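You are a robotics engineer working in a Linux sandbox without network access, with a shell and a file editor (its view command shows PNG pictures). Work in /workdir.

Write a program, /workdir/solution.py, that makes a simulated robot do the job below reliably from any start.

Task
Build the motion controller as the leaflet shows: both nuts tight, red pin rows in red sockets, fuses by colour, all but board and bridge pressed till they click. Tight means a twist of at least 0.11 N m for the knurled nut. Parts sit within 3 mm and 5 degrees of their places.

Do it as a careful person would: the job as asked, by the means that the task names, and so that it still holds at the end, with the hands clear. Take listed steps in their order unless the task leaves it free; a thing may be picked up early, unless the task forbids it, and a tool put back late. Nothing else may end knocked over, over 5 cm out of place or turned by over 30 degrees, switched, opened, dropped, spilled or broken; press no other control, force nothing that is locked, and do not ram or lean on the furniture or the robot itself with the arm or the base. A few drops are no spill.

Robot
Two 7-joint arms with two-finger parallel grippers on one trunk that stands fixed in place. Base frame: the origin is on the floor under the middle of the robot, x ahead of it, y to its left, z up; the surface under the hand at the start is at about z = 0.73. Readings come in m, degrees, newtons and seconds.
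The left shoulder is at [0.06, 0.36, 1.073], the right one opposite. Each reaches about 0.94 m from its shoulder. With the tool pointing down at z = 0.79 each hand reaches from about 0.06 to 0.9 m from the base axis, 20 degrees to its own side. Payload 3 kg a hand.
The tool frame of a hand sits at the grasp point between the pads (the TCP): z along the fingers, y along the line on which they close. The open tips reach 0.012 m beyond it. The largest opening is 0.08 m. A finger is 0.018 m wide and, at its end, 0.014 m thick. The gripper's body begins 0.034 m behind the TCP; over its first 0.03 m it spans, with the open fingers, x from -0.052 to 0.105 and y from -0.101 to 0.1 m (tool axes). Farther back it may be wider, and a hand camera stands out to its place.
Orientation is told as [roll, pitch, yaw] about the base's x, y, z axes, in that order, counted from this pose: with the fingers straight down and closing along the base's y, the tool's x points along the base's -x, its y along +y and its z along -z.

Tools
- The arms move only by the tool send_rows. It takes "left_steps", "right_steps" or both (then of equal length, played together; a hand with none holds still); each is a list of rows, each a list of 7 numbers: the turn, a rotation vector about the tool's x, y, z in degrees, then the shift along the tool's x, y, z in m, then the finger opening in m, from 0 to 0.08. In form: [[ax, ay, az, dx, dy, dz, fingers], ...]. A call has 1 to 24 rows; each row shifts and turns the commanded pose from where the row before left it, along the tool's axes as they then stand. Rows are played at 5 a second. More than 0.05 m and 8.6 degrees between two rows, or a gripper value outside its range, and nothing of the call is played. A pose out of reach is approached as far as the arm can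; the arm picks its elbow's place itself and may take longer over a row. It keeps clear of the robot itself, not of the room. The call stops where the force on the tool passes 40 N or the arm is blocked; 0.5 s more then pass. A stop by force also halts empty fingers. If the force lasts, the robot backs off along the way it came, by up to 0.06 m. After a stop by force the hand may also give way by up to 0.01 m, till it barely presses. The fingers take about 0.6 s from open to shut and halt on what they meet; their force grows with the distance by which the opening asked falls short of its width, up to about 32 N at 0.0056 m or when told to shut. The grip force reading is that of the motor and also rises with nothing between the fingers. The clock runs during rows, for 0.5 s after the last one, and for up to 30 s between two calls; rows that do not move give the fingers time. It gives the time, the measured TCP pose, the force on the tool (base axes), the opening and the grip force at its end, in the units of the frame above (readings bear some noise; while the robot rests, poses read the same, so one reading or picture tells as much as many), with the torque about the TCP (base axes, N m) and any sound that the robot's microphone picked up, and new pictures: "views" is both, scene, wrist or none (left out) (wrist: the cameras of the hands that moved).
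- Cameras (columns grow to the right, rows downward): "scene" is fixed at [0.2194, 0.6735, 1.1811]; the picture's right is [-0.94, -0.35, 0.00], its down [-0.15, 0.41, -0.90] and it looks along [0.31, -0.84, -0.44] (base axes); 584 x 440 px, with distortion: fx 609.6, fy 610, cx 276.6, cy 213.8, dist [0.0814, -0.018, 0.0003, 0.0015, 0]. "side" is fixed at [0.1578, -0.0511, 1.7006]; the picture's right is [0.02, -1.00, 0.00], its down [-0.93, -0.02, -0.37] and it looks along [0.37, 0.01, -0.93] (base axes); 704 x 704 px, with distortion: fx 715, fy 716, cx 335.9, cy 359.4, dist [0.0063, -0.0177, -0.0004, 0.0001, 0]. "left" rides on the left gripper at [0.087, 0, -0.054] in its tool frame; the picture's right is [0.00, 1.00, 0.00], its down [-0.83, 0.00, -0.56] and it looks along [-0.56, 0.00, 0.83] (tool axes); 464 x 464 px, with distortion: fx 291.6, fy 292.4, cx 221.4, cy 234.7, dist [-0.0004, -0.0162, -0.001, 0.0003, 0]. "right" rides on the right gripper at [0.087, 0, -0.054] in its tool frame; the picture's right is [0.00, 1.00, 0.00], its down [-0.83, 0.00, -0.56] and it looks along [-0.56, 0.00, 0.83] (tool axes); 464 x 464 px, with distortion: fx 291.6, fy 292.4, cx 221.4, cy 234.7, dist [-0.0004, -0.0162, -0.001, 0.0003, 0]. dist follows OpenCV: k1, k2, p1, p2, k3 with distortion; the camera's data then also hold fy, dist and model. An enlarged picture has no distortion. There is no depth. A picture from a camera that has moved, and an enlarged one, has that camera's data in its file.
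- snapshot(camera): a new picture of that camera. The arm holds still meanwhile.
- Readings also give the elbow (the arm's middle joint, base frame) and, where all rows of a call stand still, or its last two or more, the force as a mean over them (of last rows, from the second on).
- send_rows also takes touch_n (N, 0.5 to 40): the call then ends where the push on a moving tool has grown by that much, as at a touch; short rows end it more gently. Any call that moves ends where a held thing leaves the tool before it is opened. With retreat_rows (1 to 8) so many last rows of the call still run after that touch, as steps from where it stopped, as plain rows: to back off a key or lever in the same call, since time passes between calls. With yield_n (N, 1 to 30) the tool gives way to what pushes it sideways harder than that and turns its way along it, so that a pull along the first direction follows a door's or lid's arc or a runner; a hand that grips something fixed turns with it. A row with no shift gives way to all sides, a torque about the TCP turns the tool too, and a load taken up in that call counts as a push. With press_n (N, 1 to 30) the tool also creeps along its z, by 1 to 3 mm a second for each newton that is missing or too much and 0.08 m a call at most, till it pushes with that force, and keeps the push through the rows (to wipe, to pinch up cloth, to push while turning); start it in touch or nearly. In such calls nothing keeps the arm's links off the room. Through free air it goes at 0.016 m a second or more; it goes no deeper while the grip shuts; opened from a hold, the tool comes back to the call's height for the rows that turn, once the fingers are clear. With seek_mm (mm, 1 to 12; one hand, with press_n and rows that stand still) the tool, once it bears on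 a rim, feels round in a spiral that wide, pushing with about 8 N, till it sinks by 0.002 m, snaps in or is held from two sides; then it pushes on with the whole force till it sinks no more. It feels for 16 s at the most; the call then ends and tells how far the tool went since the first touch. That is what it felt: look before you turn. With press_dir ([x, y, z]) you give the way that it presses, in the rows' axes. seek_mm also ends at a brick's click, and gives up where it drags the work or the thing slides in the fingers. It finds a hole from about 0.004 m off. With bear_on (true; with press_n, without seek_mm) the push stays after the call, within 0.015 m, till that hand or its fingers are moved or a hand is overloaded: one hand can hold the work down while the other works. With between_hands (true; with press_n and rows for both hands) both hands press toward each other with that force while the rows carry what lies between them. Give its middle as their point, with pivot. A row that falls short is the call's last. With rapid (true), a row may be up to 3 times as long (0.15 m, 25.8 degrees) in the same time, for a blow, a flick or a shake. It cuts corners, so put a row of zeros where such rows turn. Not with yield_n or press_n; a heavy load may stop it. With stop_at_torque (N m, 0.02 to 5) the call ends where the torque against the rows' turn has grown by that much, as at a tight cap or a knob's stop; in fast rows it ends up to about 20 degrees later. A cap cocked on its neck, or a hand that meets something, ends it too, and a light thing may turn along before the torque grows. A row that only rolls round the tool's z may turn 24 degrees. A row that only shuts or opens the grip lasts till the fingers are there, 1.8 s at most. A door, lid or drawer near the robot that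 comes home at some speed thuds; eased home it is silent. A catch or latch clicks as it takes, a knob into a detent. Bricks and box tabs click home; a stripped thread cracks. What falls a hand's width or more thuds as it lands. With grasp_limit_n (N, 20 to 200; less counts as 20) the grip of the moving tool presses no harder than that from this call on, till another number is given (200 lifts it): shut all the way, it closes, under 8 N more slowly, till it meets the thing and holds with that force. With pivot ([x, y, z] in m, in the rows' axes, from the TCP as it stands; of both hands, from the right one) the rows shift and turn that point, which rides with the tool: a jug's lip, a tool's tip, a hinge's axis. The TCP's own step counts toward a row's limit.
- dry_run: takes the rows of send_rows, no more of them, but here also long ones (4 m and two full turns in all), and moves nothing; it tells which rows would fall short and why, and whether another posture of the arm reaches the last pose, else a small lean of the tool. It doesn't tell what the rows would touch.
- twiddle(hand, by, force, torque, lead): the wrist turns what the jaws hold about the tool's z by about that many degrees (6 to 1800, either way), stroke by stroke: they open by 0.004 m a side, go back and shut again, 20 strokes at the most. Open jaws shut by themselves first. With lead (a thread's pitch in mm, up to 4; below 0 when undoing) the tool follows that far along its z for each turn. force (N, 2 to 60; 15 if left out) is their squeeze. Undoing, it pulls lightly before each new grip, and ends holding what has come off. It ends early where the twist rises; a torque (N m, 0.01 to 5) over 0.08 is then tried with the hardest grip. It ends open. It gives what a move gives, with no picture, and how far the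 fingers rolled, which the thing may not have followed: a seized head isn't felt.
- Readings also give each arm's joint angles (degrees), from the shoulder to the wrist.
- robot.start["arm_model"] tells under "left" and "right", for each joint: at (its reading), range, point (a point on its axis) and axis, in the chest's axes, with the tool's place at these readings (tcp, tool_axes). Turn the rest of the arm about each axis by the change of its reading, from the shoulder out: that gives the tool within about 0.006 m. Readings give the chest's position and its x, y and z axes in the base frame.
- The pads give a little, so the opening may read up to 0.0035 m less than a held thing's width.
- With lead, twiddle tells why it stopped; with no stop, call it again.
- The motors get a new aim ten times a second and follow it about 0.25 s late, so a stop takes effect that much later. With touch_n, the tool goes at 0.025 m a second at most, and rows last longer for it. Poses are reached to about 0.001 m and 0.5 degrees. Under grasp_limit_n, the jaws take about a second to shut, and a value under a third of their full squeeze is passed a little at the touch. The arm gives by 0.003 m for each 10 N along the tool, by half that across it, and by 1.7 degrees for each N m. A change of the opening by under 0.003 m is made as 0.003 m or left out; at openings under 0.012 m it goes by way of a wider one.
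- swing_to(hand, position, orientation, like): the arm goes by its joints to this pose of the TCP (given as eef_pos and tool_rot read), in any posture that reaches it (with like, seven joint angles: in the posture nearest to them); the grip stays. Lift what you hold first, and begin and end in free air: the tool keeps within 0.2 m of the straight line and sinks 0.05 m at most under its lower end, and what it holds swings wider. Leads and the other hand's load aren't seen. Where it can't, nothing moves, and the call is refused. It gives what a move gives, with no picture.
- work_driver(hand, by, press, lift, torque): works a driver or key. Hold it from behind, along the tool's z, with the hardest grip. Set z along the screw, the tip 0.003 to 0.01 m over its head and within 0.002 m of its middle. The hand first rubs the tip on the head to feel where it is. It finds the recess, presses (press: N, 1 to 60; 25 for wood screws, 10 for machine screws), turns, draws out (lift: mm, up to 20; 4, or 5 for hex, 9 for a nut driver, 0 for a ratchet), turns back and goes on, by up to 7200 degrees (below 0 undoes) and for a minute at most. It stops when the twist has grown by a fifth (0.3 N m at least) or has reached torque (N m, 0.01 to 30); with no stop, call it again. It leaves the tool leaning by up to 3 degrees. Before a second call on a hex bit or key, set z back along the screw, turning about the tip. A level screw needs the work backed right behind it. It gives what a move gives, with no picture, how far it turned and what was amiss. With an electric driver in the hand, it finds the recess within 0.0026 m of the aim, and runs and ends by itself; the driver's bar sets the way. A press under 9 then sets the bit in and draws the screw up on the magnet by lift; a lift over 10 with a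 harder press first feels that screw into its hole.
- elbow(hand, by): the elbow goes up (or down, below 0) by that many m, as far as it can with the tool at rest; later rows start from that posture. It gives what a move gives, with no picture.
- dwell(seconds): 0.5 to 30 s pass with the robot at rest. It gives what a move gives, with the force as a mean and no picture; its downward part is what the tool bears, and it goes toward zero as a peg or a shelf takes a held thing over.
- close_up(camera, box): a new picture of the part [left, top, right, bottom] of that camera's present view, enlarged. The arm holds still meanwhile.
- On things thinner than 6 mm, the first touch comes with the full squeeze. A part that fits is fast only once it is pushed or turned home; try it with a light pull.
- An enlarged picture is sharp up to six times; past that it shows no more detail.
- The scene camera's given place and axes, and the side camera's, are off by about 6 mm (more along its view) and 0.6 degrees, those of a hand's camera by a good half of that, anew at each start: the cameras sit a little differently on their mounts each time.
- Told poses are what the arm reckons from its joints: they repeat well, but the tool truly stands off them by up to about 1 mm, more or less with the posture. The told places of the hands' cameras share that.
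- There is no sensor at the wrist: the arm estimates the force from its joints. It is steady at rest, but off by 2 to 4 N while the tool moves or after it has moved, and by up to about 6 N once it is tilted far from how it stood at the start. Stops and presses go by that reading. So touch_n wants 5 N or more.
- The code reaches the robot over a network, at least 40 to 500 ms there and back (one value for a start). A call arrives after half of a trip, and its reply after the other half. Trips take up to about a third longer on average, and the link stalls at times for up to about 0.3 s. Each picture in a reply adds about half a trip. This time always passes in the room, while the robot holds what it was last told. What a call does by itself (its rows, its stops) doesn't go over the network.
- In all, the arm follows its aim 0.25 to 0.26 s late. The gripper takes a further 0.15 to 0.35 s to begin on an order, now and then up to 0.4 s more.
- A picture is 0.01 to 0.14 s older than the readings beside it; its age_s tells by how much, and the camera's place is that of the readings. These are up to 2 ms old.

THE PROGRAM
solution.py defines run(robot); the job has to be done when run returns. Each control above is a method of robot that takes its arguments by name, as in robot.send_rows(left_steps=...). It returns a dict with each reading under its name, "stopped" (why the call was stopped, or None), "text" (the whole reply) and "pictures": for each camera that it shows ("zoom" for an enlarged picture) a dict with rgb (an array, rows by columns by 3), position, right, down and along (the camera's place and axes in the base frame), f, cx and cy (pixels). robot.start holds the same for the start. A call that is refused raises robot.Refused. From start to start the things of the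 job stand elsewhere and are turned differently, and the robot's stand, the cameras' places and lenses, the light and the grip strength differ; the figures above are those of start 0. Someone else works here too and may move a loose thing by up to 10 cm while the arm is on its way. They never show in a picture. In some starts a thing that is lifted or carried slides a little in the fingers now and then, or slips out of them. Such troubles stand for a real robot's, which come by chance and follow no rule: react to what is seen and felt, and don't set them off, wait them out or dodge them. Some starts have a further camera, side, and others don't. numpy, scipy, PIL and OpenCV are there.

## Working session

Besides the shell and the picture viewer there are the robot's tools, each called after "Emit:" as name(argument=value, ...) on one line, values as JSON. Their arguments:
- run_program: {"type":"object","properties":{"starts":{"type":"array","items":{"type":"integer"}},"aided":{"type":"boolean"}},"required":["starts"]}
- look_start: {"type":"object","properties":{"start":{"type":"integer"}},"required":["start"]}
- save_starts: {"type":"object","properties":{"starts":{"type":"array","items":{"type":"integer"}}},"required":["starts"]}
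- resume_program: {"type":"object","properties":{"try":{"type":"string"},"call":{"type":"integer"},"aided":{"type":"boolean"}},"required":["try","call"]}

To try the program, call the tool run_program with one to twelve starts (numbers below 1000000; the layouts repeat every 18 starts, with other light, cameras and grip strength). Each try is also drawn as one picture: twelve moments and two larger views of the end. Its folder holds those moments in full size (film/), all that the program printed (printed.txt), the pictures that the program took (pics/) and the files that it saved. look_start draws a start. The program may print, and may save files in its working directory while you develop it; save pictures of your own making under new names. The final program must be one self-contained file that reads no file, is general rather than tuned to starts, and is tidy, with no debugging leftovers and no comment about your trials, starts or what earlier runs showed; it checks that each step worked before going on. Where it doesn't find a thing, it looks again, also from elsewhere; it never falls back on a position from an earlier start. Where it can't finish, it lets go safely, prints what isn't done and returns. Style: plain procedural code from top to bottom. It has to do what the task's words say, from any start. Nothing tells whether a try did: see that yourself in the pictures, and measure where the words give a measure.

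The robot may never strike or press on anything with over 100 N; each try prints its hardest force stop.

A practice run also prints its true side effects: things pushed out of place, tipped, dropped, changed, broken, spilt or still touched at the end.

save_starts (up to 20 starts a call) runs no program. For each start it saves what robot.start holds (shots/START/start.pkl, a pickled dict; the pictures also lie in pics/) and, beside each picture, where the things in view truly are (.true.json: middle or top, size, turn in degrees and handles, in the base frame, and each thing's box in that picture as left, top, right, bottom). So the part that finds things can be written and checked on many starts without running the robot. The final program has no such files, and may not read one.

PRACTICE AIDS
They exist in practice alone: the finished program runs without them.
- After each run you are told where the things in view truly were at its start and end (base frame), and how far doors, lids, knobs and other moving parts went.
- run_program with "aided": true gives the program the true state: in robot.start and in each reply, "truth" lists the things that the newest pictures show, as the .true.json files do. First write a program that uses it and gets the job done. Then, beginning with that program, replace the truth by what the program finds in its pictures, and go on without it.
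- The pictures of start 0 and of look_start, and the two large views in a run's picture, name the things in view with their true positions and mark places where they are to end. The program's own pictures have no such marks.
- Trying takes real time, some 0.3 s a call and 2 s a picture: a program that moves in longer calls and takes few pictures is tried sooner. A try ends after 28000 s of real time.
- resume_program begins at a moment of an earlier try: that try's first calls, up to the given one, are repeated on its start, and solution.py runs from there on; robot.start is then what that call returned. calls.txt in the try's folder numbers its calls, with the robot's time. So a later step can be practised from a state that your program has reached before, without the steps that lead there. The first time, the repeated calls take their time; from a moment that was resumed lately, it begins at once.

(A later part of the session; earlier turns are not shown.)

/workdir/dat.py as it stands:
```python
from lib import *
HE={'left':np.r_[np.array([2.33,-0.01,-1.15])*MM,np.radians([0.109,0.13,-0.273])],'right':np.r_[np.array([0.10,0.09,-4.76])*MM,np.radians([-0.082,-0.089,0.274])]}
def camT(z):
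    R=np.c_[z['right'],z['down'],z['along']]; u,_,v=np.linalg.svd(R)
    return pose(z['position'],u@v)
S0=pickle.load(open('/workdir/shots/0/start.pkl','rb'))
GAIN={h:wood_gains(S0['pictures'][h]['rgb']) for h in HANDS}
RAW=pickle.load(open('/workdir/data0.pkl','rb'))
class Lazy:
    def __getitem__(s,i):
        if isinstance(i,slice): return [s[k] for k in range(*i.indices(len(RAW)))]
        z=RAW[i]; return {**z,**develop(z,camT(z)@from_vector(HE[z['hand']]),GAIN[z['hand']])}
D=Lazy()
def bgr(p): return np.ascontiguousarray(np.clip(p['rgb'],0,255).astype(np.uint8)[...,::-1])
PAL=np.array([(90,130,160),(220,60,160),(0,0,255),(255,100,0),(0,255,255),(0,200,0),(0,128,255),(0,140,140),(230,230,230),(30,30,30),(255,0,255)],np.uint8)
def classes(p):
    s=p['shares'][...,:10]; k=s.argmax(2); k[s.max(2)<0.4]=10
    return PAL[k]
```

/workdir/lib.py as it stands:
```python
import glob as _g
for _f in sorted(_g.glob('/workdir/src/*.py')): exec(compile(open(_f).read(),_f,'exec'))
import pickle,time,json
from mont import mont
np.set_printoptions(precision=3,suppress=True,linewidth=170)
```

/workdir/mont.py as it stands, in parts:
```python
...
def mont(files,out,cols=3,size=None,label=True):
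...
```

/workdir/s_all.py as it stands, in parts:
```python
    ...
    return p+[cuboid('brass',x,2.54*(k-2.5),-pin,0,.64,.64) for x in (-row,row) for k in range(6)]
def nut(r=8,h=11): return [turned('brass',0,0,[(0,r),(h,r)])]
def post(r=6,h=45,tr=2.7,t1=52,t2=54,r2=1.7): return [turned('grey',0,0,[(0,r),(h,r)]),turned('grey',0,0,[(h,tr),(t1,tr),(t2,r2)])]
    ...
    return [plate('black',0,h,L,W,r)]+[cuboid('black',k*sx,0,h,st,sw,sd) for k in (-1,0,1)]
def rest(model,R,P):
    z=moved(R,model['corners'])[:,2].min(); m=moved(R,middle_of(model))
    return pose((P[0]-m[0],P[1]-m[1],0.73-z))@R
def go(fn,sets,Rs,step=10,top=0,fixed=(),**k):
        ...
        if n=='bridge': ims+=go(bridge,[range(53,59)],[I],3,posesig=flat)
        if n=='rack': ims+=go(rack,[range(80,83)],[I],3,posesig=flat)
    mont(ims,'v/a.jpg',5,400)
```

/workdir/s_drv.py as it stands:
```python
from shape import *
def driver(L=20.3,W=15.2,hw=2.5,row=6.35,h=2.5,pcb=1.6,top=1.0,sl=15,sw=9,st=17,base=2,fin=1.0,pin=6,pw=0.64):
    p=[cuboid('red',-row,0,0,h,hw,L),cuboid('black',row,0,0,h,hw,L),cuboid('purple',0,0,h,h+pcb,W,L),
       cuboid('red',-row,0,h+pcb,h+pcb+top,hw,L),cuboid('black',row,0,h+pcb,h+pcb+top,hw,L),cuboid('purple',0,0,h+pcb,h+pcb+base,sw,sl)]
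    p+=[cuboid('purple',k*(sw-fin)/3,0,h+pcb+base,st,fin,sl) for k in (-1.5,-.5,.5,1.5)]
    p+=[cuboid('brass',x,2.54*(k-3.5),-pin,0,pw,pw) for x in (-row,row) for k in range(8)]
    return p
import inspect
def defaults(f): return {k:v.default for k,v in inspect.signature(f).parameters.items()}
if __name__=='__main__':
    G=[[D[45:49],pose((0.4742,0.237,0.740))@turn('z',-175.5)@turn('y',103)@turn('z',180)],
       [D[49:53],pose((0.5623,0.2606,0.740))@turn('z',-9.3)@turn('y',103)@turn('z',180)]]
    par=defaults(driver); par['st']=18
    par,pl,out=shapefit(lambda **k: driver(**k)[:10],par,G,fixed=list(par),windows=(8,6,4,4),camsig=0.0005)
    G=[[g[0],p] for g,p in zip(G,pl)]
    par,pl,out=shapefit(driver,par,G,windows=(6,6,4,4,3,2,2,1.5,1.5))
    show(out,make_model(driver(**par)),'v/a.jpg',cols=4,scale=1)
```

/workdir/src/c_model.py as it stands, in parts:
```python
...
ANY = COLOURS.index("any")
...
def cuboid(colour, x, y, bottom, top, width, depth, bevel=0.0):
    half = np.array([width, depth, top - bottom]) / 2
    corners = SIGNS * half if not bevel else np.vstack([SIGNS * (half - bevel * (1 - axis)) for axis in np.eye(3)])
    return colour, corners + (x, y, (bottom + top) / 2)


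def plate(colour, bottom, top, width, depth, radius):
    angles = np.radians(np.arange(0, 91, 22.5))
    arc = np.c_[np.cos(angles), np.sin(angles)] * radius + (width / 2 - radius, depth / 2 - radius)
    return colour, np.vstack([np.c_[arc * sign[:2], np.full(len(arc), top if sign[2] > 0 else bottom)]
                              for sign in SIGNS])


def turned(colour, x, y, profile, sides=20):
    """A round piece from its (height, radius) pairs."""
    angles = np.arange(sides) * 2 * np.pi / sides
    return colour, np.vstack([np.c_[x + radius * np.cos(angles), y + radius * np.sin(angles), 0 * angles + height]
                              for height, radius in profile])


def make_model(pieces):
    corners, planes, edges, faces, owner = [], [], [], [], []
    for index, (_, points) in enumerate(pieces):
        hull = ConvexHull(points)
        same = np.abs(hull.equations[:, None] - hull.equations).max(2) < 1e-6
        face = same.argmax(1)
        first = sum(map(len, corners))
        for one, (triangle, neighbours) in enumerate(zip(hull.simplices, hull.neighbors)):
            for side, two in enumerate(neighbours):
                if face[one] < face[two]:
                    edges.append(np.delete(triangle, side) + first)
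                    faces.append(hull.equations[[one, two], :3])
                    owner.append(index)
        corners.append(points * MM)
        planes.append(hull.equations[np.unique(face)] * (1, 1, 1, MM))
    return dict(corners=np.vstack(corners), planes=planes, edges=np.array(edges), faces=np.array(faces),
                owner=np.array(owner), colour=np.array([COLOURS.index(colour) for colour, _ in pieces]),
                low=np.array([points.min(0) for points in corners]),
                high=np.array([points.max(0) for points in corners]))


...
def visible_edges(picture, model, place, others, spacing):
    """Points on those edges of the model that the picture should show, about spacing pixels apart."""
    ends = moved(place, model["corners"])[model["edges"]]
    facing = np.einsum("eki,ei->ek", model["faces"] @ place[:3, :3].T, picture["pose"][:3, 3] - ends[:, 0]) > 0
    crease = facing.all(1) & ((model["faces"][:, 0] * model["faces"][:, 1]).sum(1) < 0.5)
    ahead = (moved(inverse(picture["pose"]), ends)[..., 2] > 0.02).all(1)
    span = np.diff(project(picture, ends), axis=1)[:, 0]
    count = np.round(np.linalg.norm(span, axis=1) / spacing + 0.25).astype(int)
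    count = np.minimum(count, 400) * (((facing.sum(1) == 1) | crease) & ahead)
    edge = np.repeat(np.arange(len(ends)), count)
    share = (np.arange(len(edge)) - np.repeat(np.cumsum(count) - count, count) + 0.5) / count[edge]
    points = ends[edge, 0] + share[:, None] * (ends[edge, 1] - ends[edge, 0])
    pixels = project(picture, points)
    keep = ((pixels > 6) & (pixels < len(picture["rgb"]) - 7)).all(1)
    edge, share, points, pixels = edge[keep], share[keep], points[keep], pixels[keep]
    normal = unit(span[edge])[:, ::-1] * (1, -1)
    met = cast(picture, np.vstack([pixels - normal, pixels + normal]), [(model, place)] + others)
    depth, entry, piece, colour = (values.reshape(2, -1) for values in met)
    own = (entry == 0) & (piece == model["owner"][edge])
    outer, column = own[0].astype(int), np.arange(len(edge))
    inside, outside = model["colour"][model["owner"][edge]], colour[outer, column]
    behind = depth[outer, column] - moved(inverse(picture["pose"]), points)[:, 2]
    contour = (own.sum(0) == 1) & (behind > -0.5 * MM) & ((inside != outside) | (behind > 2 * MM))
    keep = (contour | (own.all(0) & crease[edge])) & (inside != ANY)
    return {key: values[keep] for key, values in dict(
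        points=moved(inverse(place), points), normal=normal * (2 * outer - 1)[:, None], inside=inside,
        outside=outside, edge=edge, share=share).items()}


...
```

View /workdir/v/a.jpg

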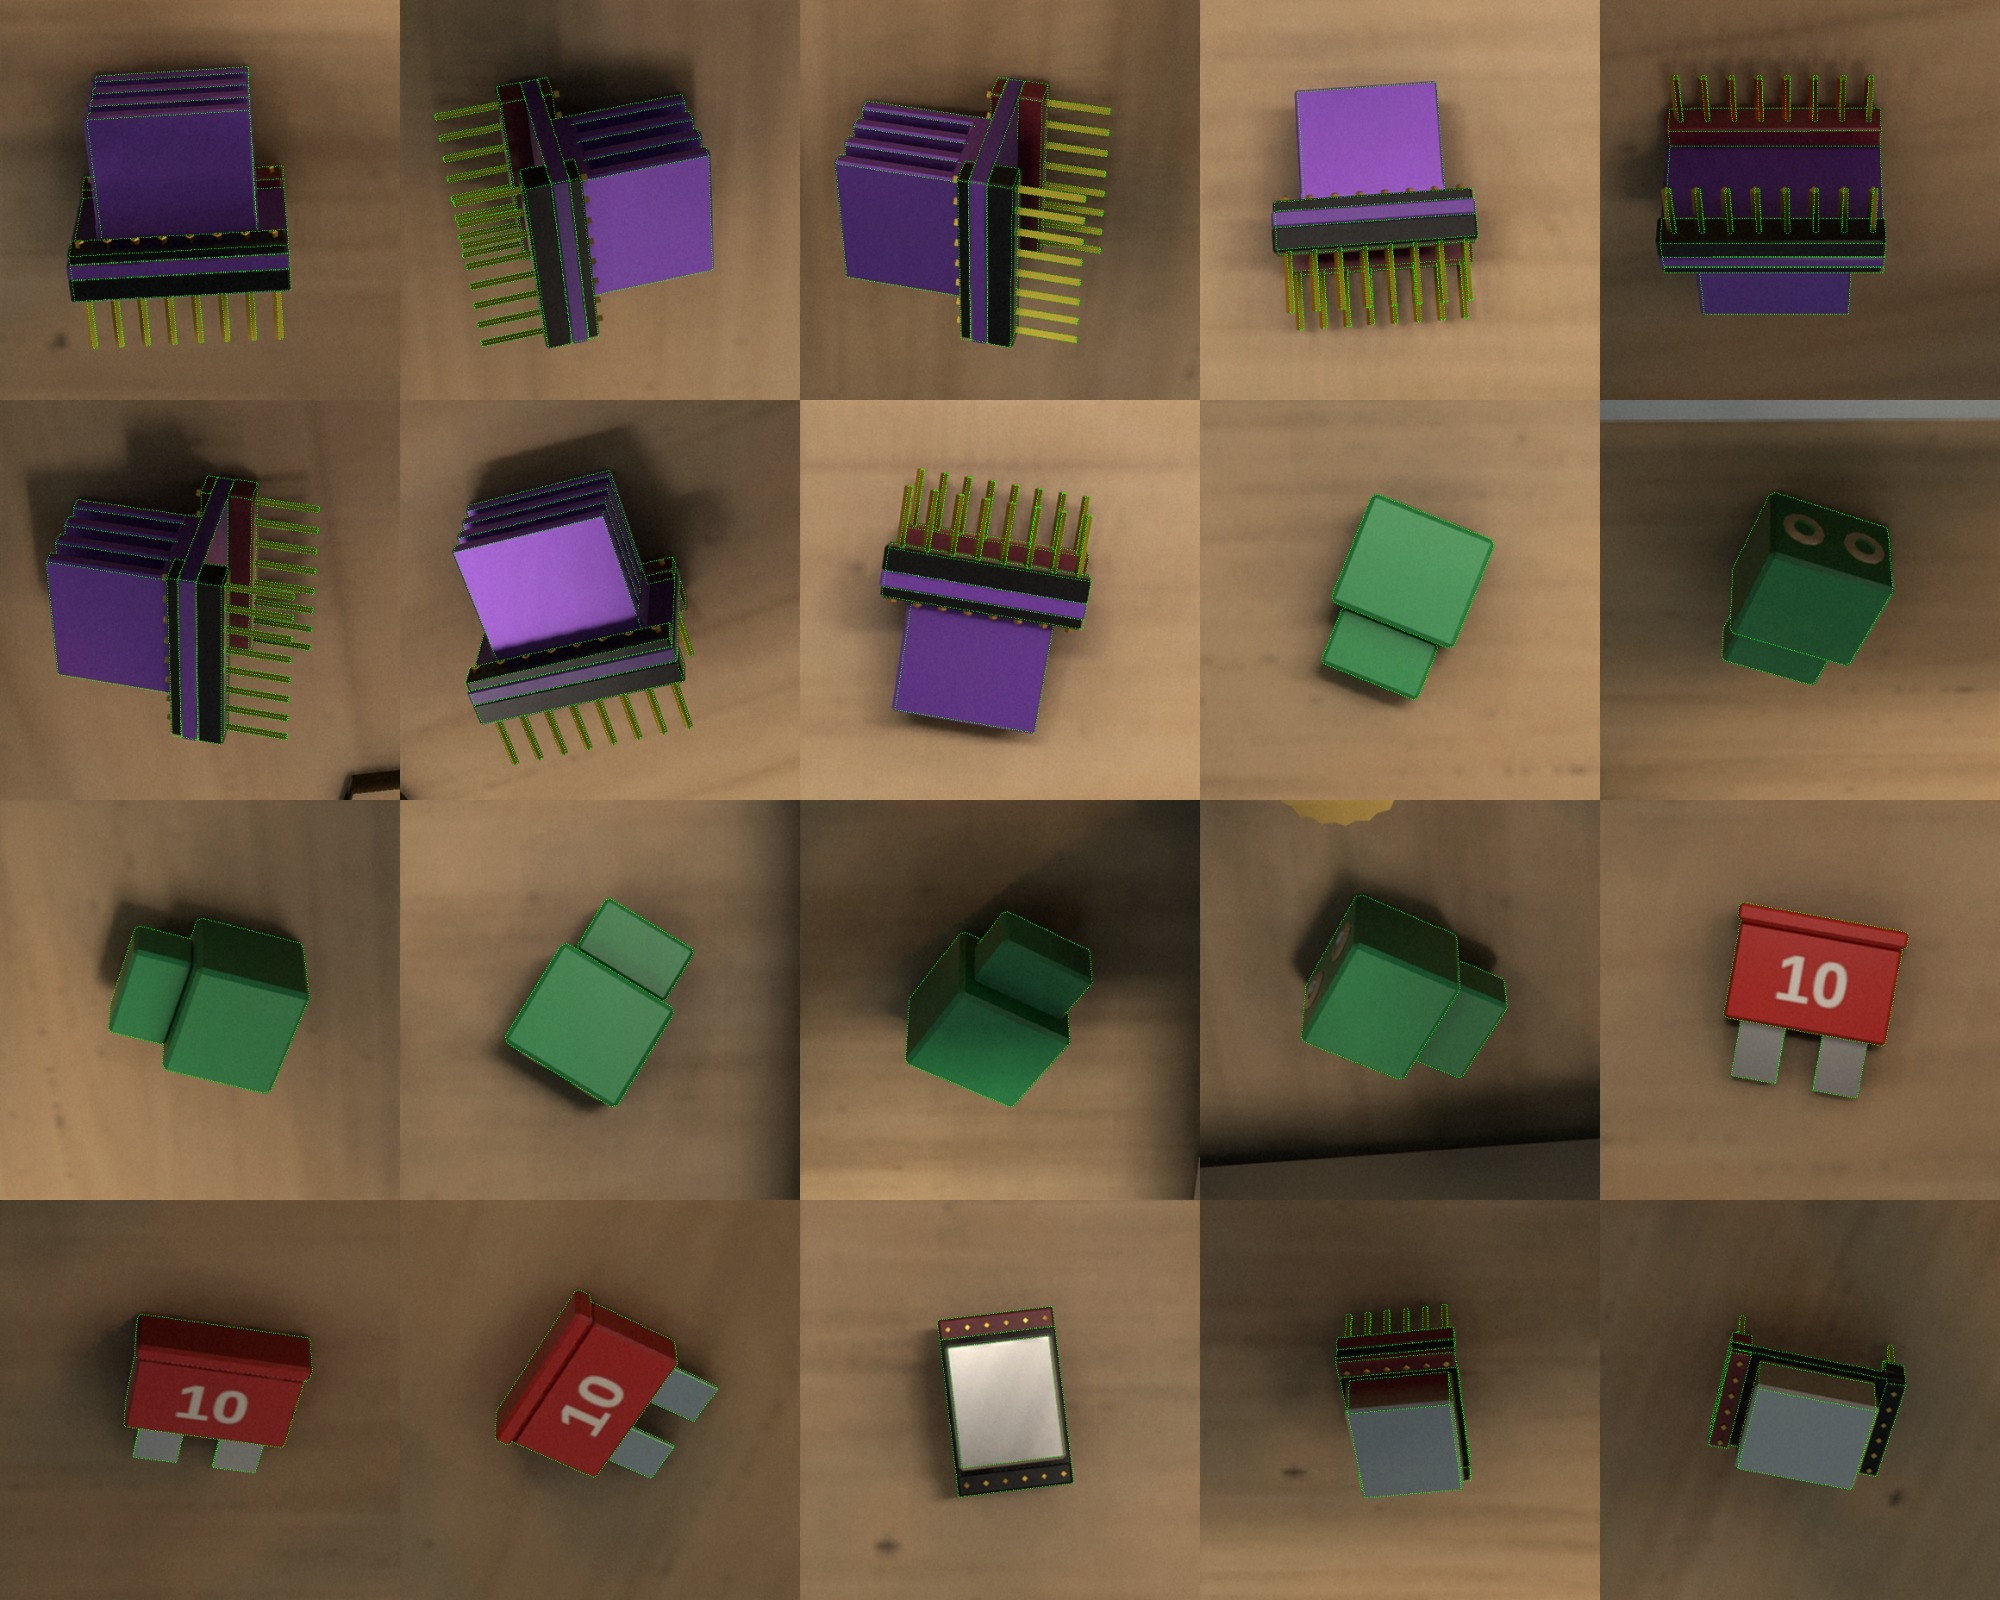

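```bash
cd /workdir && python3 - <<'EOF'
s=open('s_drv.py').read()
s=s[:s.index('def driver')]+'''def driver(L=20.3,W=15.2,hw=2.6,row=6.35,h=2.5,pcb=1.6,top=1.0,sl=14.5,sw=9.6,st=17.3,base=2,fin=1.2,pin=6,pw=0.4,b=0.25,b2=0.2,LP=20.3):
    p=[cuboid('red',-row,0,0,h,hw,L,b),cuboid('black',row,0,0,h,hw,L,b),cuboid('purple',0,0,h,h+pcb,W,LP,b2),
       cuboid('red',-row,0,h+pcb,h+pcb+top,hw,L,b),cuboid('black',row,0,h+pcb,h+pcb+top,hw,L,b),cuboid('purple',0,0,h+pcb,h+pcb+base,sw,sl,b2)]
    p+=[cuboid('purple',k*(sw-fin)/3,0,h+pcb+base,st,fin,sl,b2) for k in (-1.5,-.5,.5,1.5)]
    p+=[turned('brass',x,2.54*(k-3.5),[(-pin,pw),(0,pw)],4) for x in (-row,row) for k in range(8)]
    return p
'''+s[s.index('import inspect'):]
open('s_drv.py','w').write(s)
EOF
python3 s_all.py driver; python3 s_all.py nut post fan bridge rack
```

```text
== driver
match [(209, np.float64(0.55)), (206, np.float64(0.54)), (135, np.float64(0.35)), (133, np.float64(0.34))] 0.15
0.7865655471289275
match [(231, np.float64(0.6)), (176, np.float64(0.47)), (165, np.float64(0.43)), (107, np.float64(0.28))] 0.14
0.77502691065662
median resid 0.2 inl 0.8283198
L=20.43(0.03), W=15.84(0.05), hw=2.84(0.05), row=6.36(0.01), h=2.43(0.02), pcb=1.63(0.01), top=1.07(0.01), sl=14.85(0.02), sw=9.61(0.05), st=17.47(0.02), base=2.38(0.06), fin=1.30(0.05), pin=6.01(0.02), pw=0.40(0.00), b=0.22(0.03), b2=0.24(0.03), LP=20.44(0.03)
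[474.199 237.49  738.306] [-179.745  -76.983 -175.795]
[562.771 260.543 738.121] [179.559 -76.925  -9.001]
cams [[-0.4, -0.0, -0.1], [0.0, -0.4, 0.2], [0.3, 0.4, -0.3], [0.1, 0.0, 0.1], [-0.2, 0.4, -0.1], [0.0, -0.2, -0.0], [0.3, -0.3, -0.1], [-0.2, 0.1, 0.2]]
lowest [np.float64(729.6065073320117), np.float64(729.4111124452238)]
== nut
match [(169, np.float64(0.81))] 0.02
0.15
median resid 0.65 inl 0.4782841
r=8.86(0.02), h=12.47(0.16)
[ 493.854 -307.301  730.756] [ 0.001  0.001 -2.825]
cams [[0.4, -0.0, 0.0], [-0.4, -0.4, -0.4], [0.0, 0.4, -0.2]]
lowest [np.float64(730.7557919718193)]
== post
match [(128, np.float64(0.95))] 0.02
0.2175732217573222
median resid 0.22 inl 0.44236478
r=7.34(0.02), h=47.42(0.28), tr=2.36(0.12), t1=51.98(0.50), t2=54.27(0.32), r2=1.74(0.09)
[ 419.    -241.784  731.157] [0.313 0.018 2.702]
cams [[0.1, 0.3, -0.0], [-0.5, 0.3, -0.5], [0.4, -0.6, -0.4]]
lowest [np.float64(731.1167674593314)]
== fan
match [(1253, np.float64(0.71)), (1253, np.float64(0.71)), (1253, np.float64(0.71)), (1253, np.float64(0.71))] 0.06
0.7840909090909091
median resid 0.11 inl 0.6763094
w=40.04(0.07), h=19.93(0.07), r=3.18(0.09), hub=9.02(0.03)
[ 522.386 -428.968  730.932] [-0.007  0.013 74.973]
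cams [[0.1, -0.2, 0.1], [0.1, 0.0, -0.0], [-0.2, 0.2, -0.2]]
lowest [np.float64(730.9247495590735)]
== bridge
match [(5616, np.float64(0.53)), (5616, np.float64(0.53)), (5007, np.float64(0.49)), (5007, np.float64(0.49))] 0.1
0.7762237762237763
median resid 0.14 inl 0.8272889
L=214.16(0.27), W=48.26(0.06), h=7.80(0.06), r=4.50(0.44), fo=44.30(0.06), fi=44.28(0.06), ft=11.16(0.06)
[ 384.24  -109.245  730.297] [ 0.052  0.005 91.072]
cams [[0.0, -0.1, -0.1], [-0.1, 0.1, 0.1], [0.1, -0.0, 0.0], [-0.1, -0.1, 0.3], [0.0, -0.1, -0.4], [-0.0, 0.1, -0.0]]
lowest [np.float64(730.2651560850998)]
== rack
match [(2784, np.float64(0.8)), (2784, np.float64(0.8)), (2626, np.float64(0.77)), (2626, np.float64(0.77))] 0.11
0.6445182724252492
median resid 0.25 inl 0.6856353
L=125.29(0.27), W=27.99(0.07), h=2.52(0.10), r=3.98(0.23), sx=44.94(0.17), sw=21.81(0.26), sd=5.11(0.15), st=9.43(0.14)
[ 666.653 -323.482  730.647] [ 0.152 -0.049 91.06 ]
cams [[0.3, -0.3, -0.2], [-0.2, 0.0, -0.2], [-0.1, 0.2, -0.0]]
lowest [np.float64(730.5588600145333)]
```

View /workdir/v/a.jpg

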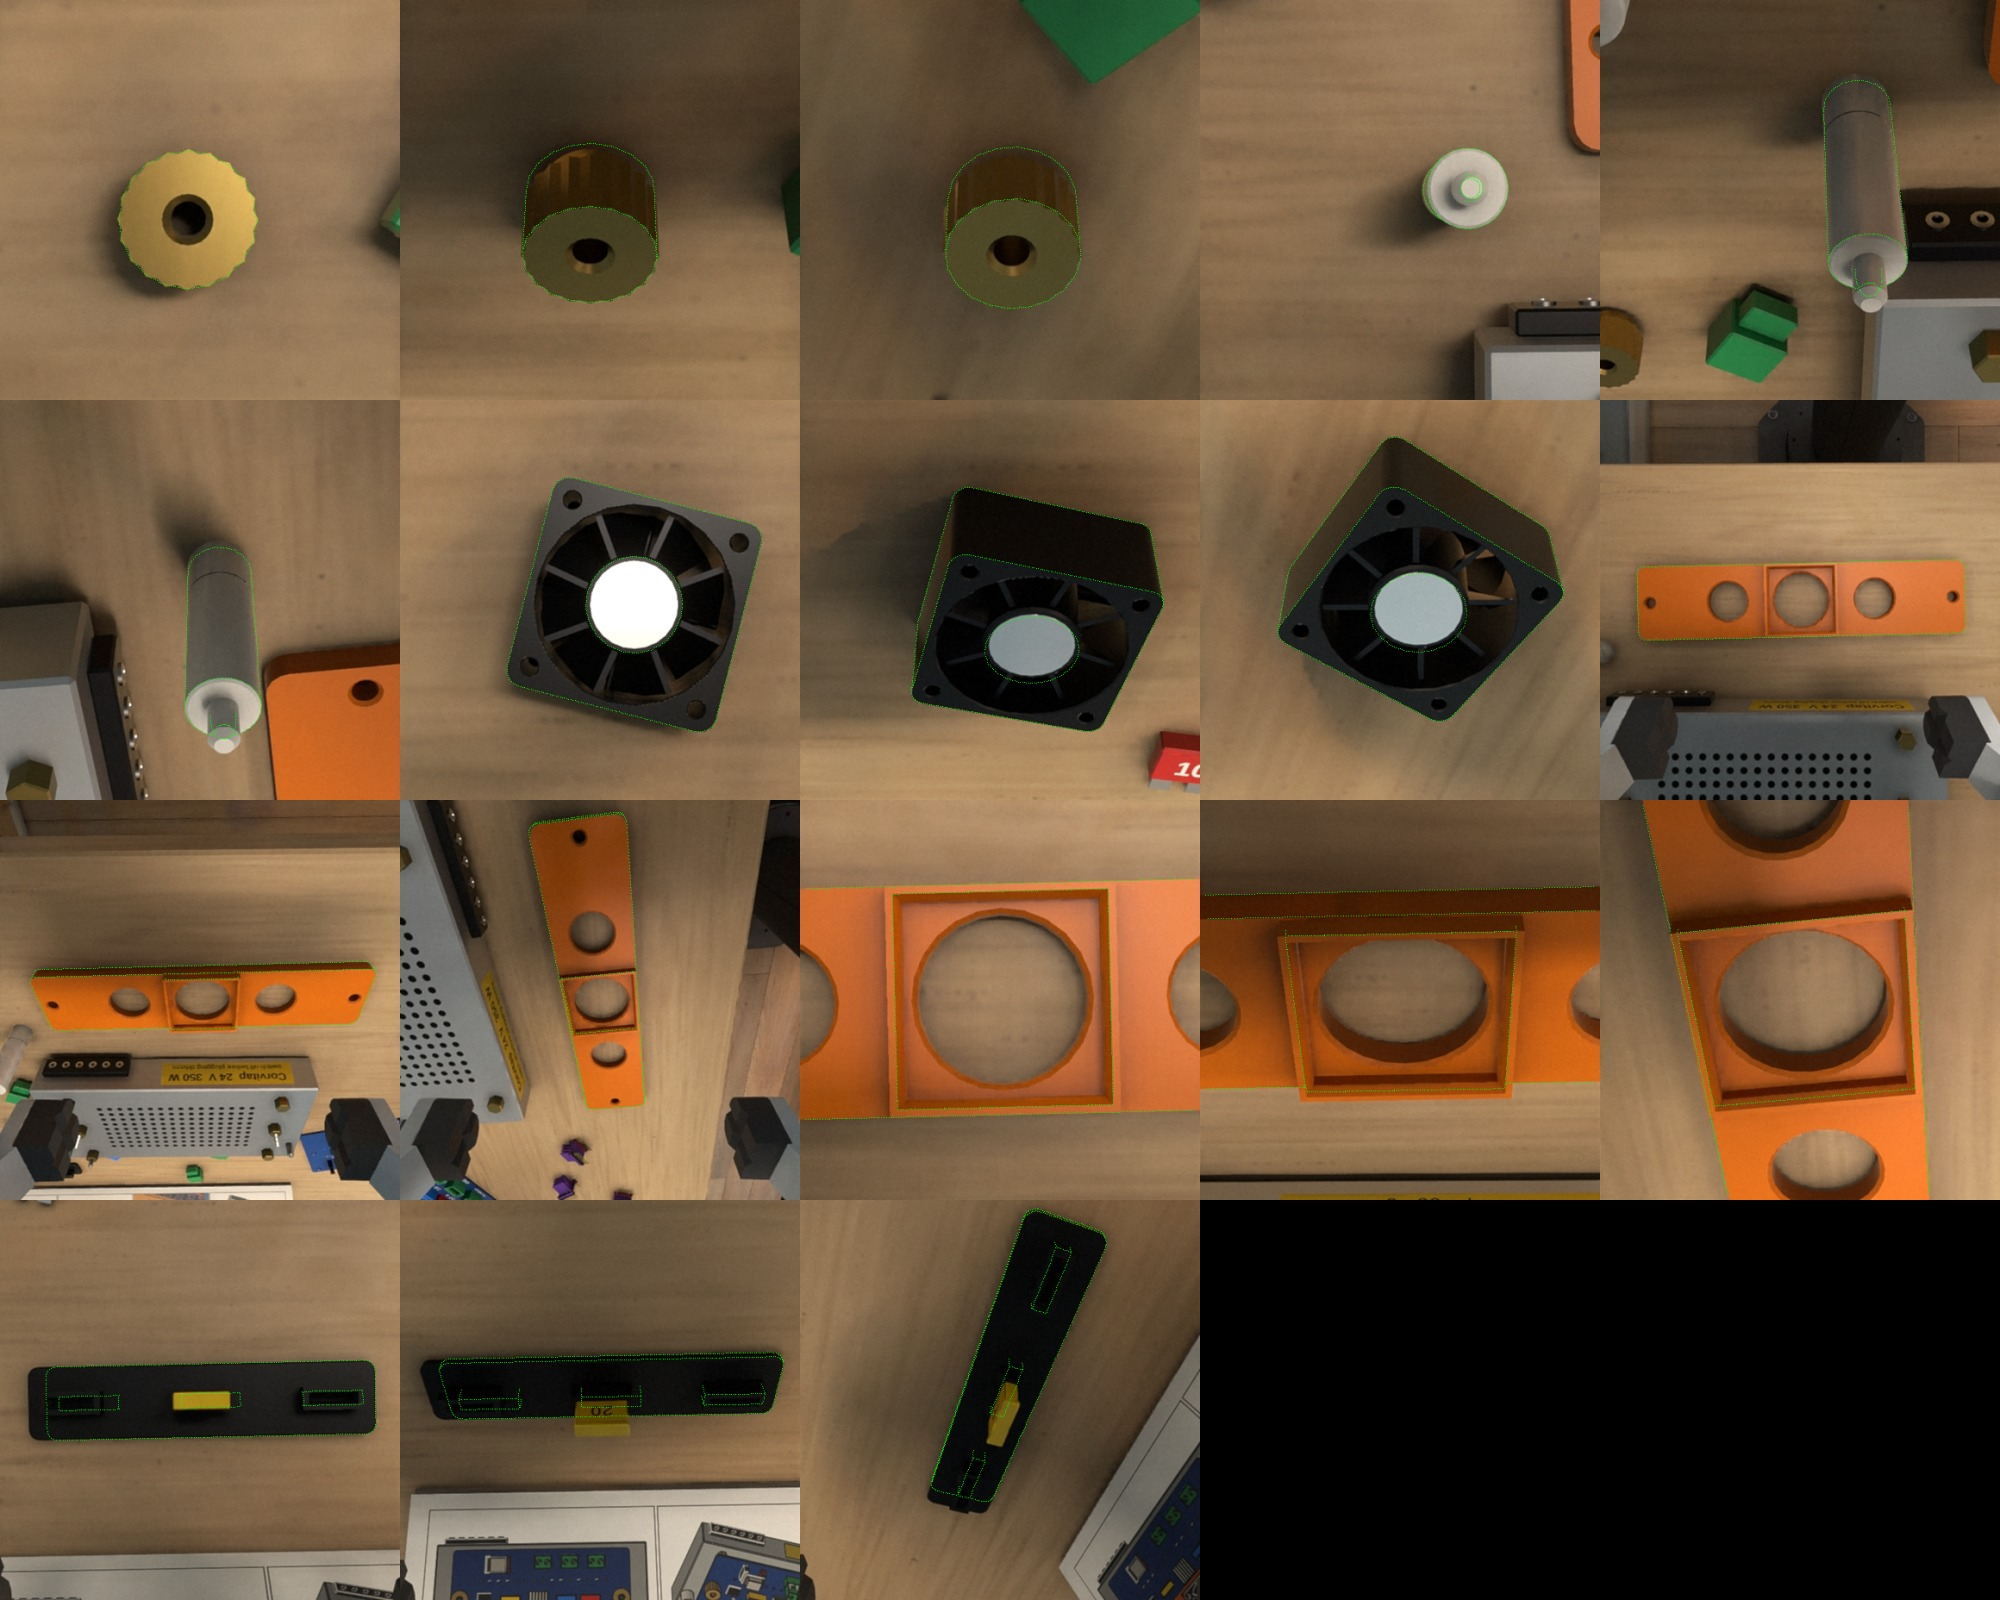

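```bash
cd /workdir && python3 - <<'EOF'
s=open('src/c_model.py').read()
s=s.replace("keep = (contour | (own.all(0) & crease[edge])) & (inside != ANY)","keep = contour | (own.all(0) & crease[edge])")
s=s.replace('''def make_model(''','''def spot(colour, x, y, height, radius):
    """A round mark or the mouth of a hole in a level face."""
    return turned(colour, x, y, ((height - 0.1, radius), (height + 0.02, radius)), 24)


def make_model(''')
open('src/c_model.py','w').write(s)
s=open('s_all.py').read()
a=s.index('def nut('); b=s.index('def rest(')
s=s[:a]+'''def nut(r=8.8,h=12,m=3.2): return [turned('brass',0,0,[(0,r),(h,r)]),spot('any',0,0,h,m)]
def post(r=7,h=49,tr=3,t1=57,t2=59,r2=1.7): return [turned('grey',0,0,[(0,r),(h,r)]),turned('grey',0,0,[(h,tr),(t1,tr),(t2,r2)])]
def fan(w=40,h=20,r=3,hub=8,hx=16,hr=1.7): return [plate('black',0,h,w,w,r),spot('grey',0,0,h,hub)]+[spot('any',a*hx,b*hx,h,hr) for a in (-1,1) for b in (-1,1)]
def bridge(L=214,W=48,h=8,r=4.5,fo=48,fi=44.3,ft=13,br=19,sx=48,sr=13,ex=100,er=4):
    t=(fo-fi)/2;m=(fo+fi)/4
    return [plate('orange',0,h,L,W,r)]+[cuboid('orange',s*m,0,h,ft,t,fo) for s in (-1,1)]+[cuboid('orange',0,s*m,h,ft,fi,t) for s in (-1,1)]+[spot('any',0,0,h,br)]+[spot('any',s*sx,0,h,sr) for s in (-1,1)]+[spot('any',s*ex,0,h,er) for s in (-1,1)]
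def rack(L=132,W=28,h=2.5,r=4,sx=49,sw=22,sd=7,st=9.5):
    return [plate('black',0,h,L,W,r)]+[cuboid('black',k*sx,0,h,st,sw,sd) for k in (-1,0,1)]
def socket(c,x,y,b,t,w,d,rim): return [cuboid(c,x,y,b,t,w,d),cuboid('any',x,y,t-.1,t+.02,w-2*rim,d-2*rim)]
def board(L=180,W=104,t=2,r=4,hx=81,hy=-4,hy2=43,hr=3,pitch=24,dx=0,dy=31.5,row=6.35,dw=5,dl=23,dt=10,rim=0.8,
          f1=-52,f2=-28,f3=31,fy=-4,fw=21,fd=7,ft=10,frim=1,g1=-56,gp=27,gy=-39,gw=18,gd=11.5,gt=10,grim=1,rx=44,ry=-37,rrow=10.2,rl=18,
          sx=3,sy=-3,sw=20,sd=16,st=24,cx=56,cy=-3,cw=14,ct=3.5):
    p=[plate('blue',0,t,L,W,r),spot('any',hx,hy,t,hr),spot('any',-hx,hy,t,hr),spot('any',hx,hy2,t,hr),cuboid('grey',sx,sy,t,st,sw,sd),cuboid('black',cx,cy,t,ct,cw,cw)]
    for k in range(6):
        for c,s in (('red',-1),('black',1)): p+=socket(c,dx+(k-2.5)*pitch+s*row,dy,t,dt,dw,dl,rim)
    for c,s in (('red',-1),('black',1)): p+=socket(c,rx+s*rrow,ry,t,dt,dw,rl,rim)
    for c,x in (('red',f1),('blue',f2),('yellow',f3)): p+=socket(c,x,fy,t,ft,fw,fd,frim)
    for k in range(3): p+=socket('green',g1+k*gp,gy,t,gt,gw,gd,grim)
    return p
'''+s[b:]
s=s.replace("        if n=='rack'","        if n=='board': ims+=go(board,[range(33,45)],[I],3,posesig=flat)[1::2]\n        if n=='rack'")
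open('s_all.py','w').write(s)
EOF
python3 s_all.py nut post fan bridge rack; cp v/a.jpg v/b.jpg;  python3 s_all.py board; python3 -c "
from dat import *
mont([bgr(D[i]) for i in [28,29,30,31,32,6,7,8,9,10,11,20]],'v/c.jpg',4,464)
for i in [28,29,30,31,32,6]: print(D[i]['P'])
"
```

```text
== nut
match [(190, np.float64(0.86))] 0.04
0.756
median resid 0.55 inl 0.4942652
r=8.83(0.02), h=12.43(0.17), m=3.26(0.02)
[ 493.602 -307.194  731.575] [-0.012 -0.024  2.898]
cams [[0.2, 0.1, 0.0], [-0.2, -0.3, -0.2], [0.0, 0.2, -0.1]]
lowest [np.float64(731.5711239004387)]
== post
match [(138, np.float64(0.76))] 0.02
0.5981735159817352
median resid 0.21 inl 0.56034565
r=7.30(0.02), h=48.80(0.24), tr=3.06(0.04), t1=57.50(0.27), t2=59.26(0.34), r2=1.96(0.29)
[ 418.777 -241.888  730.945] [ 0.505 -0.004  1.755]
cams [[-0.1, 0.1, -0.0], [-0.1, 0.1, -0.1], [0.2, -0.2, -0.1]]
lowest [np.float64(730.8809741118846)]
== fan
match [(1226, np.float64(0.71)), (1226, np.float64(0.71)), (1226, np.float64(0.71)), (1226, np.float64(0.71))] 0.07
0.784688995215311
median resid 0.2 inl 0.62297523
w=40.04(0.07), h=19.92(0.07), r=3.19(0.09), hub=9.00(0.03), hx=16.09(0.03), hr=1.60(0.03)
[ 522.389 -428.966  730.939] [-0.016  0.028 74.973]
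cams [[0.1, -0.2, 0.1], [0.1, 0.0, 0.0], [-0.1, 0.2, -0.2]]
lowest [np.float64(730.9238065810429)]
== bridge
match [(6945, np.float64(0.84)), (6945, np.float64(0.84)), (6162, np.float64(0.79)), (6162, np.float64(0.79))] 0.17
0.7727272727272727
median resid 0.2 inl 0.78073674
L=214.68(0.27), W=48.40(0.06), h=6.81(0.07), r=4.91(0.39), fo=47.04(0.06), fi=43.88(0.05), ft=12.86(0.06), br=18.06(0.03), sx=48.10(0.07), sr=13.01(0.04), ex=99.26(0.15), er=3.25(0.09)
[ 384.288 -109.068  730.21 ] [-0.014  0.054 91.056]
cams [[0.1, -0.0, -0.2], [-0.1, 0.3, -0.3], [0.2, -0.2, -0.0], [-0.0, 0.1, 0.0], [-0.2, 0.1, -0.1], [0.1, -0.2, 0.1]]
lowest [np.float64(730.103463525641)]
== rack
match [(2888, np.float64(0.76)), (2888, np.float64(0.76)), (2824, np.float64(0.79)), (2824, np.float64(0.79))] 0.12
0.6935483870967742
median resid 0.19 inl 0.78193796
L=132.18(0.21), W=27.96(0.06), h=2.49(0.10), r=4.01(0.20), sx=48.85(0.14), sw=22.35(0.19), sd=4.55(0.11), st=9.07(0.13)
[ 666.622 -326.93   730.953] [ 0.178  0.06  91.027]
cams [[0.2, -0.3, -0.0], [-0.1, 0.1, -0.1], [-0.2, 0.2, -0.1]]
lowest [np.float64(730.8436261576941)]
== board
match [(2294, np.float64(0.16)), (2211, np.float64(0.15)), (1384, np.float64(0.09)), (1352, np.float64(0.09))] 0.52
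0.6172006745362564
median resid 0.22 inl 0.69013745
L=180.05(0.14), W=104.03(0.09), t=0.54(0.09), r=4.10(0.14), hx=80.96(0.07), hy=-3.99(0.05), hy2=42.89(0.08), hr=2.53(0.03), pitch=24.00(0.02), dx=0.54(0.02), dy=31.06(0.03), row=6.33(0.01), dw=4.45(0.02), dl=22.80(0.04), dt=9.13(0.09), rim=-0.03(0.01), f1=-49.97(0.05), f2=-26.01(0.04), f3=30.01(0.04), fy=-3.91(0.02), fw=20.54(0.06), fd=6.95(0.05), ft=9.65(0.09), frim=-0.04(0.03), g1=-55.98(0.05), gp=26.99(0.03), gy=-38.94(0.04), gw=18.27(0.04), gd=11.22(0.04), gt=10.11(0.09), grim=-0.04(0.02), rx=44.54(0.04), ry=-37.45(0.05), rrow=10.20(0.02), rl=16.57(0.07), sx=1.96(0.04), sy=-2.90(0.04), sw=18.57(0.06), sd=15.66(0.06), st=24.11(0.11), cx=55.98(0.06), cy=-2.99(0.05), cw=13.97(0.06), ct=2.04(0.12)
[602.219  93.962 731.165] [ -0.033  -0.069 -69.942]
cams [[-0.3, 0.3, -0.3], [-0.0, -0.2, -0.1], [0.6, 0.6, 0.1], [-0.1, 0.2, 0.1], [-0.5, -0.6, -0.2], [0.2, -0.1, 0.1], [0.1, 0.3, -0.4], [-0.1, 0.2, -0.5], [0.0, 0.6, -0.6], [-0.1, -0.4, 0.5], [-0.1, -0.7, 0.0], [0.3, -0.3, 0.4]]
lowest [np.float64(731.028810743459)]
[0.53, -0.215, 0.77]
[0.53, -0.215, 0.77]
[0.53, -0.045, 0.77]
[0.53, -0.045, 0.77]
[0.47, -0.215, 0.76]
[0.503, -0.131, 0.76]
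```

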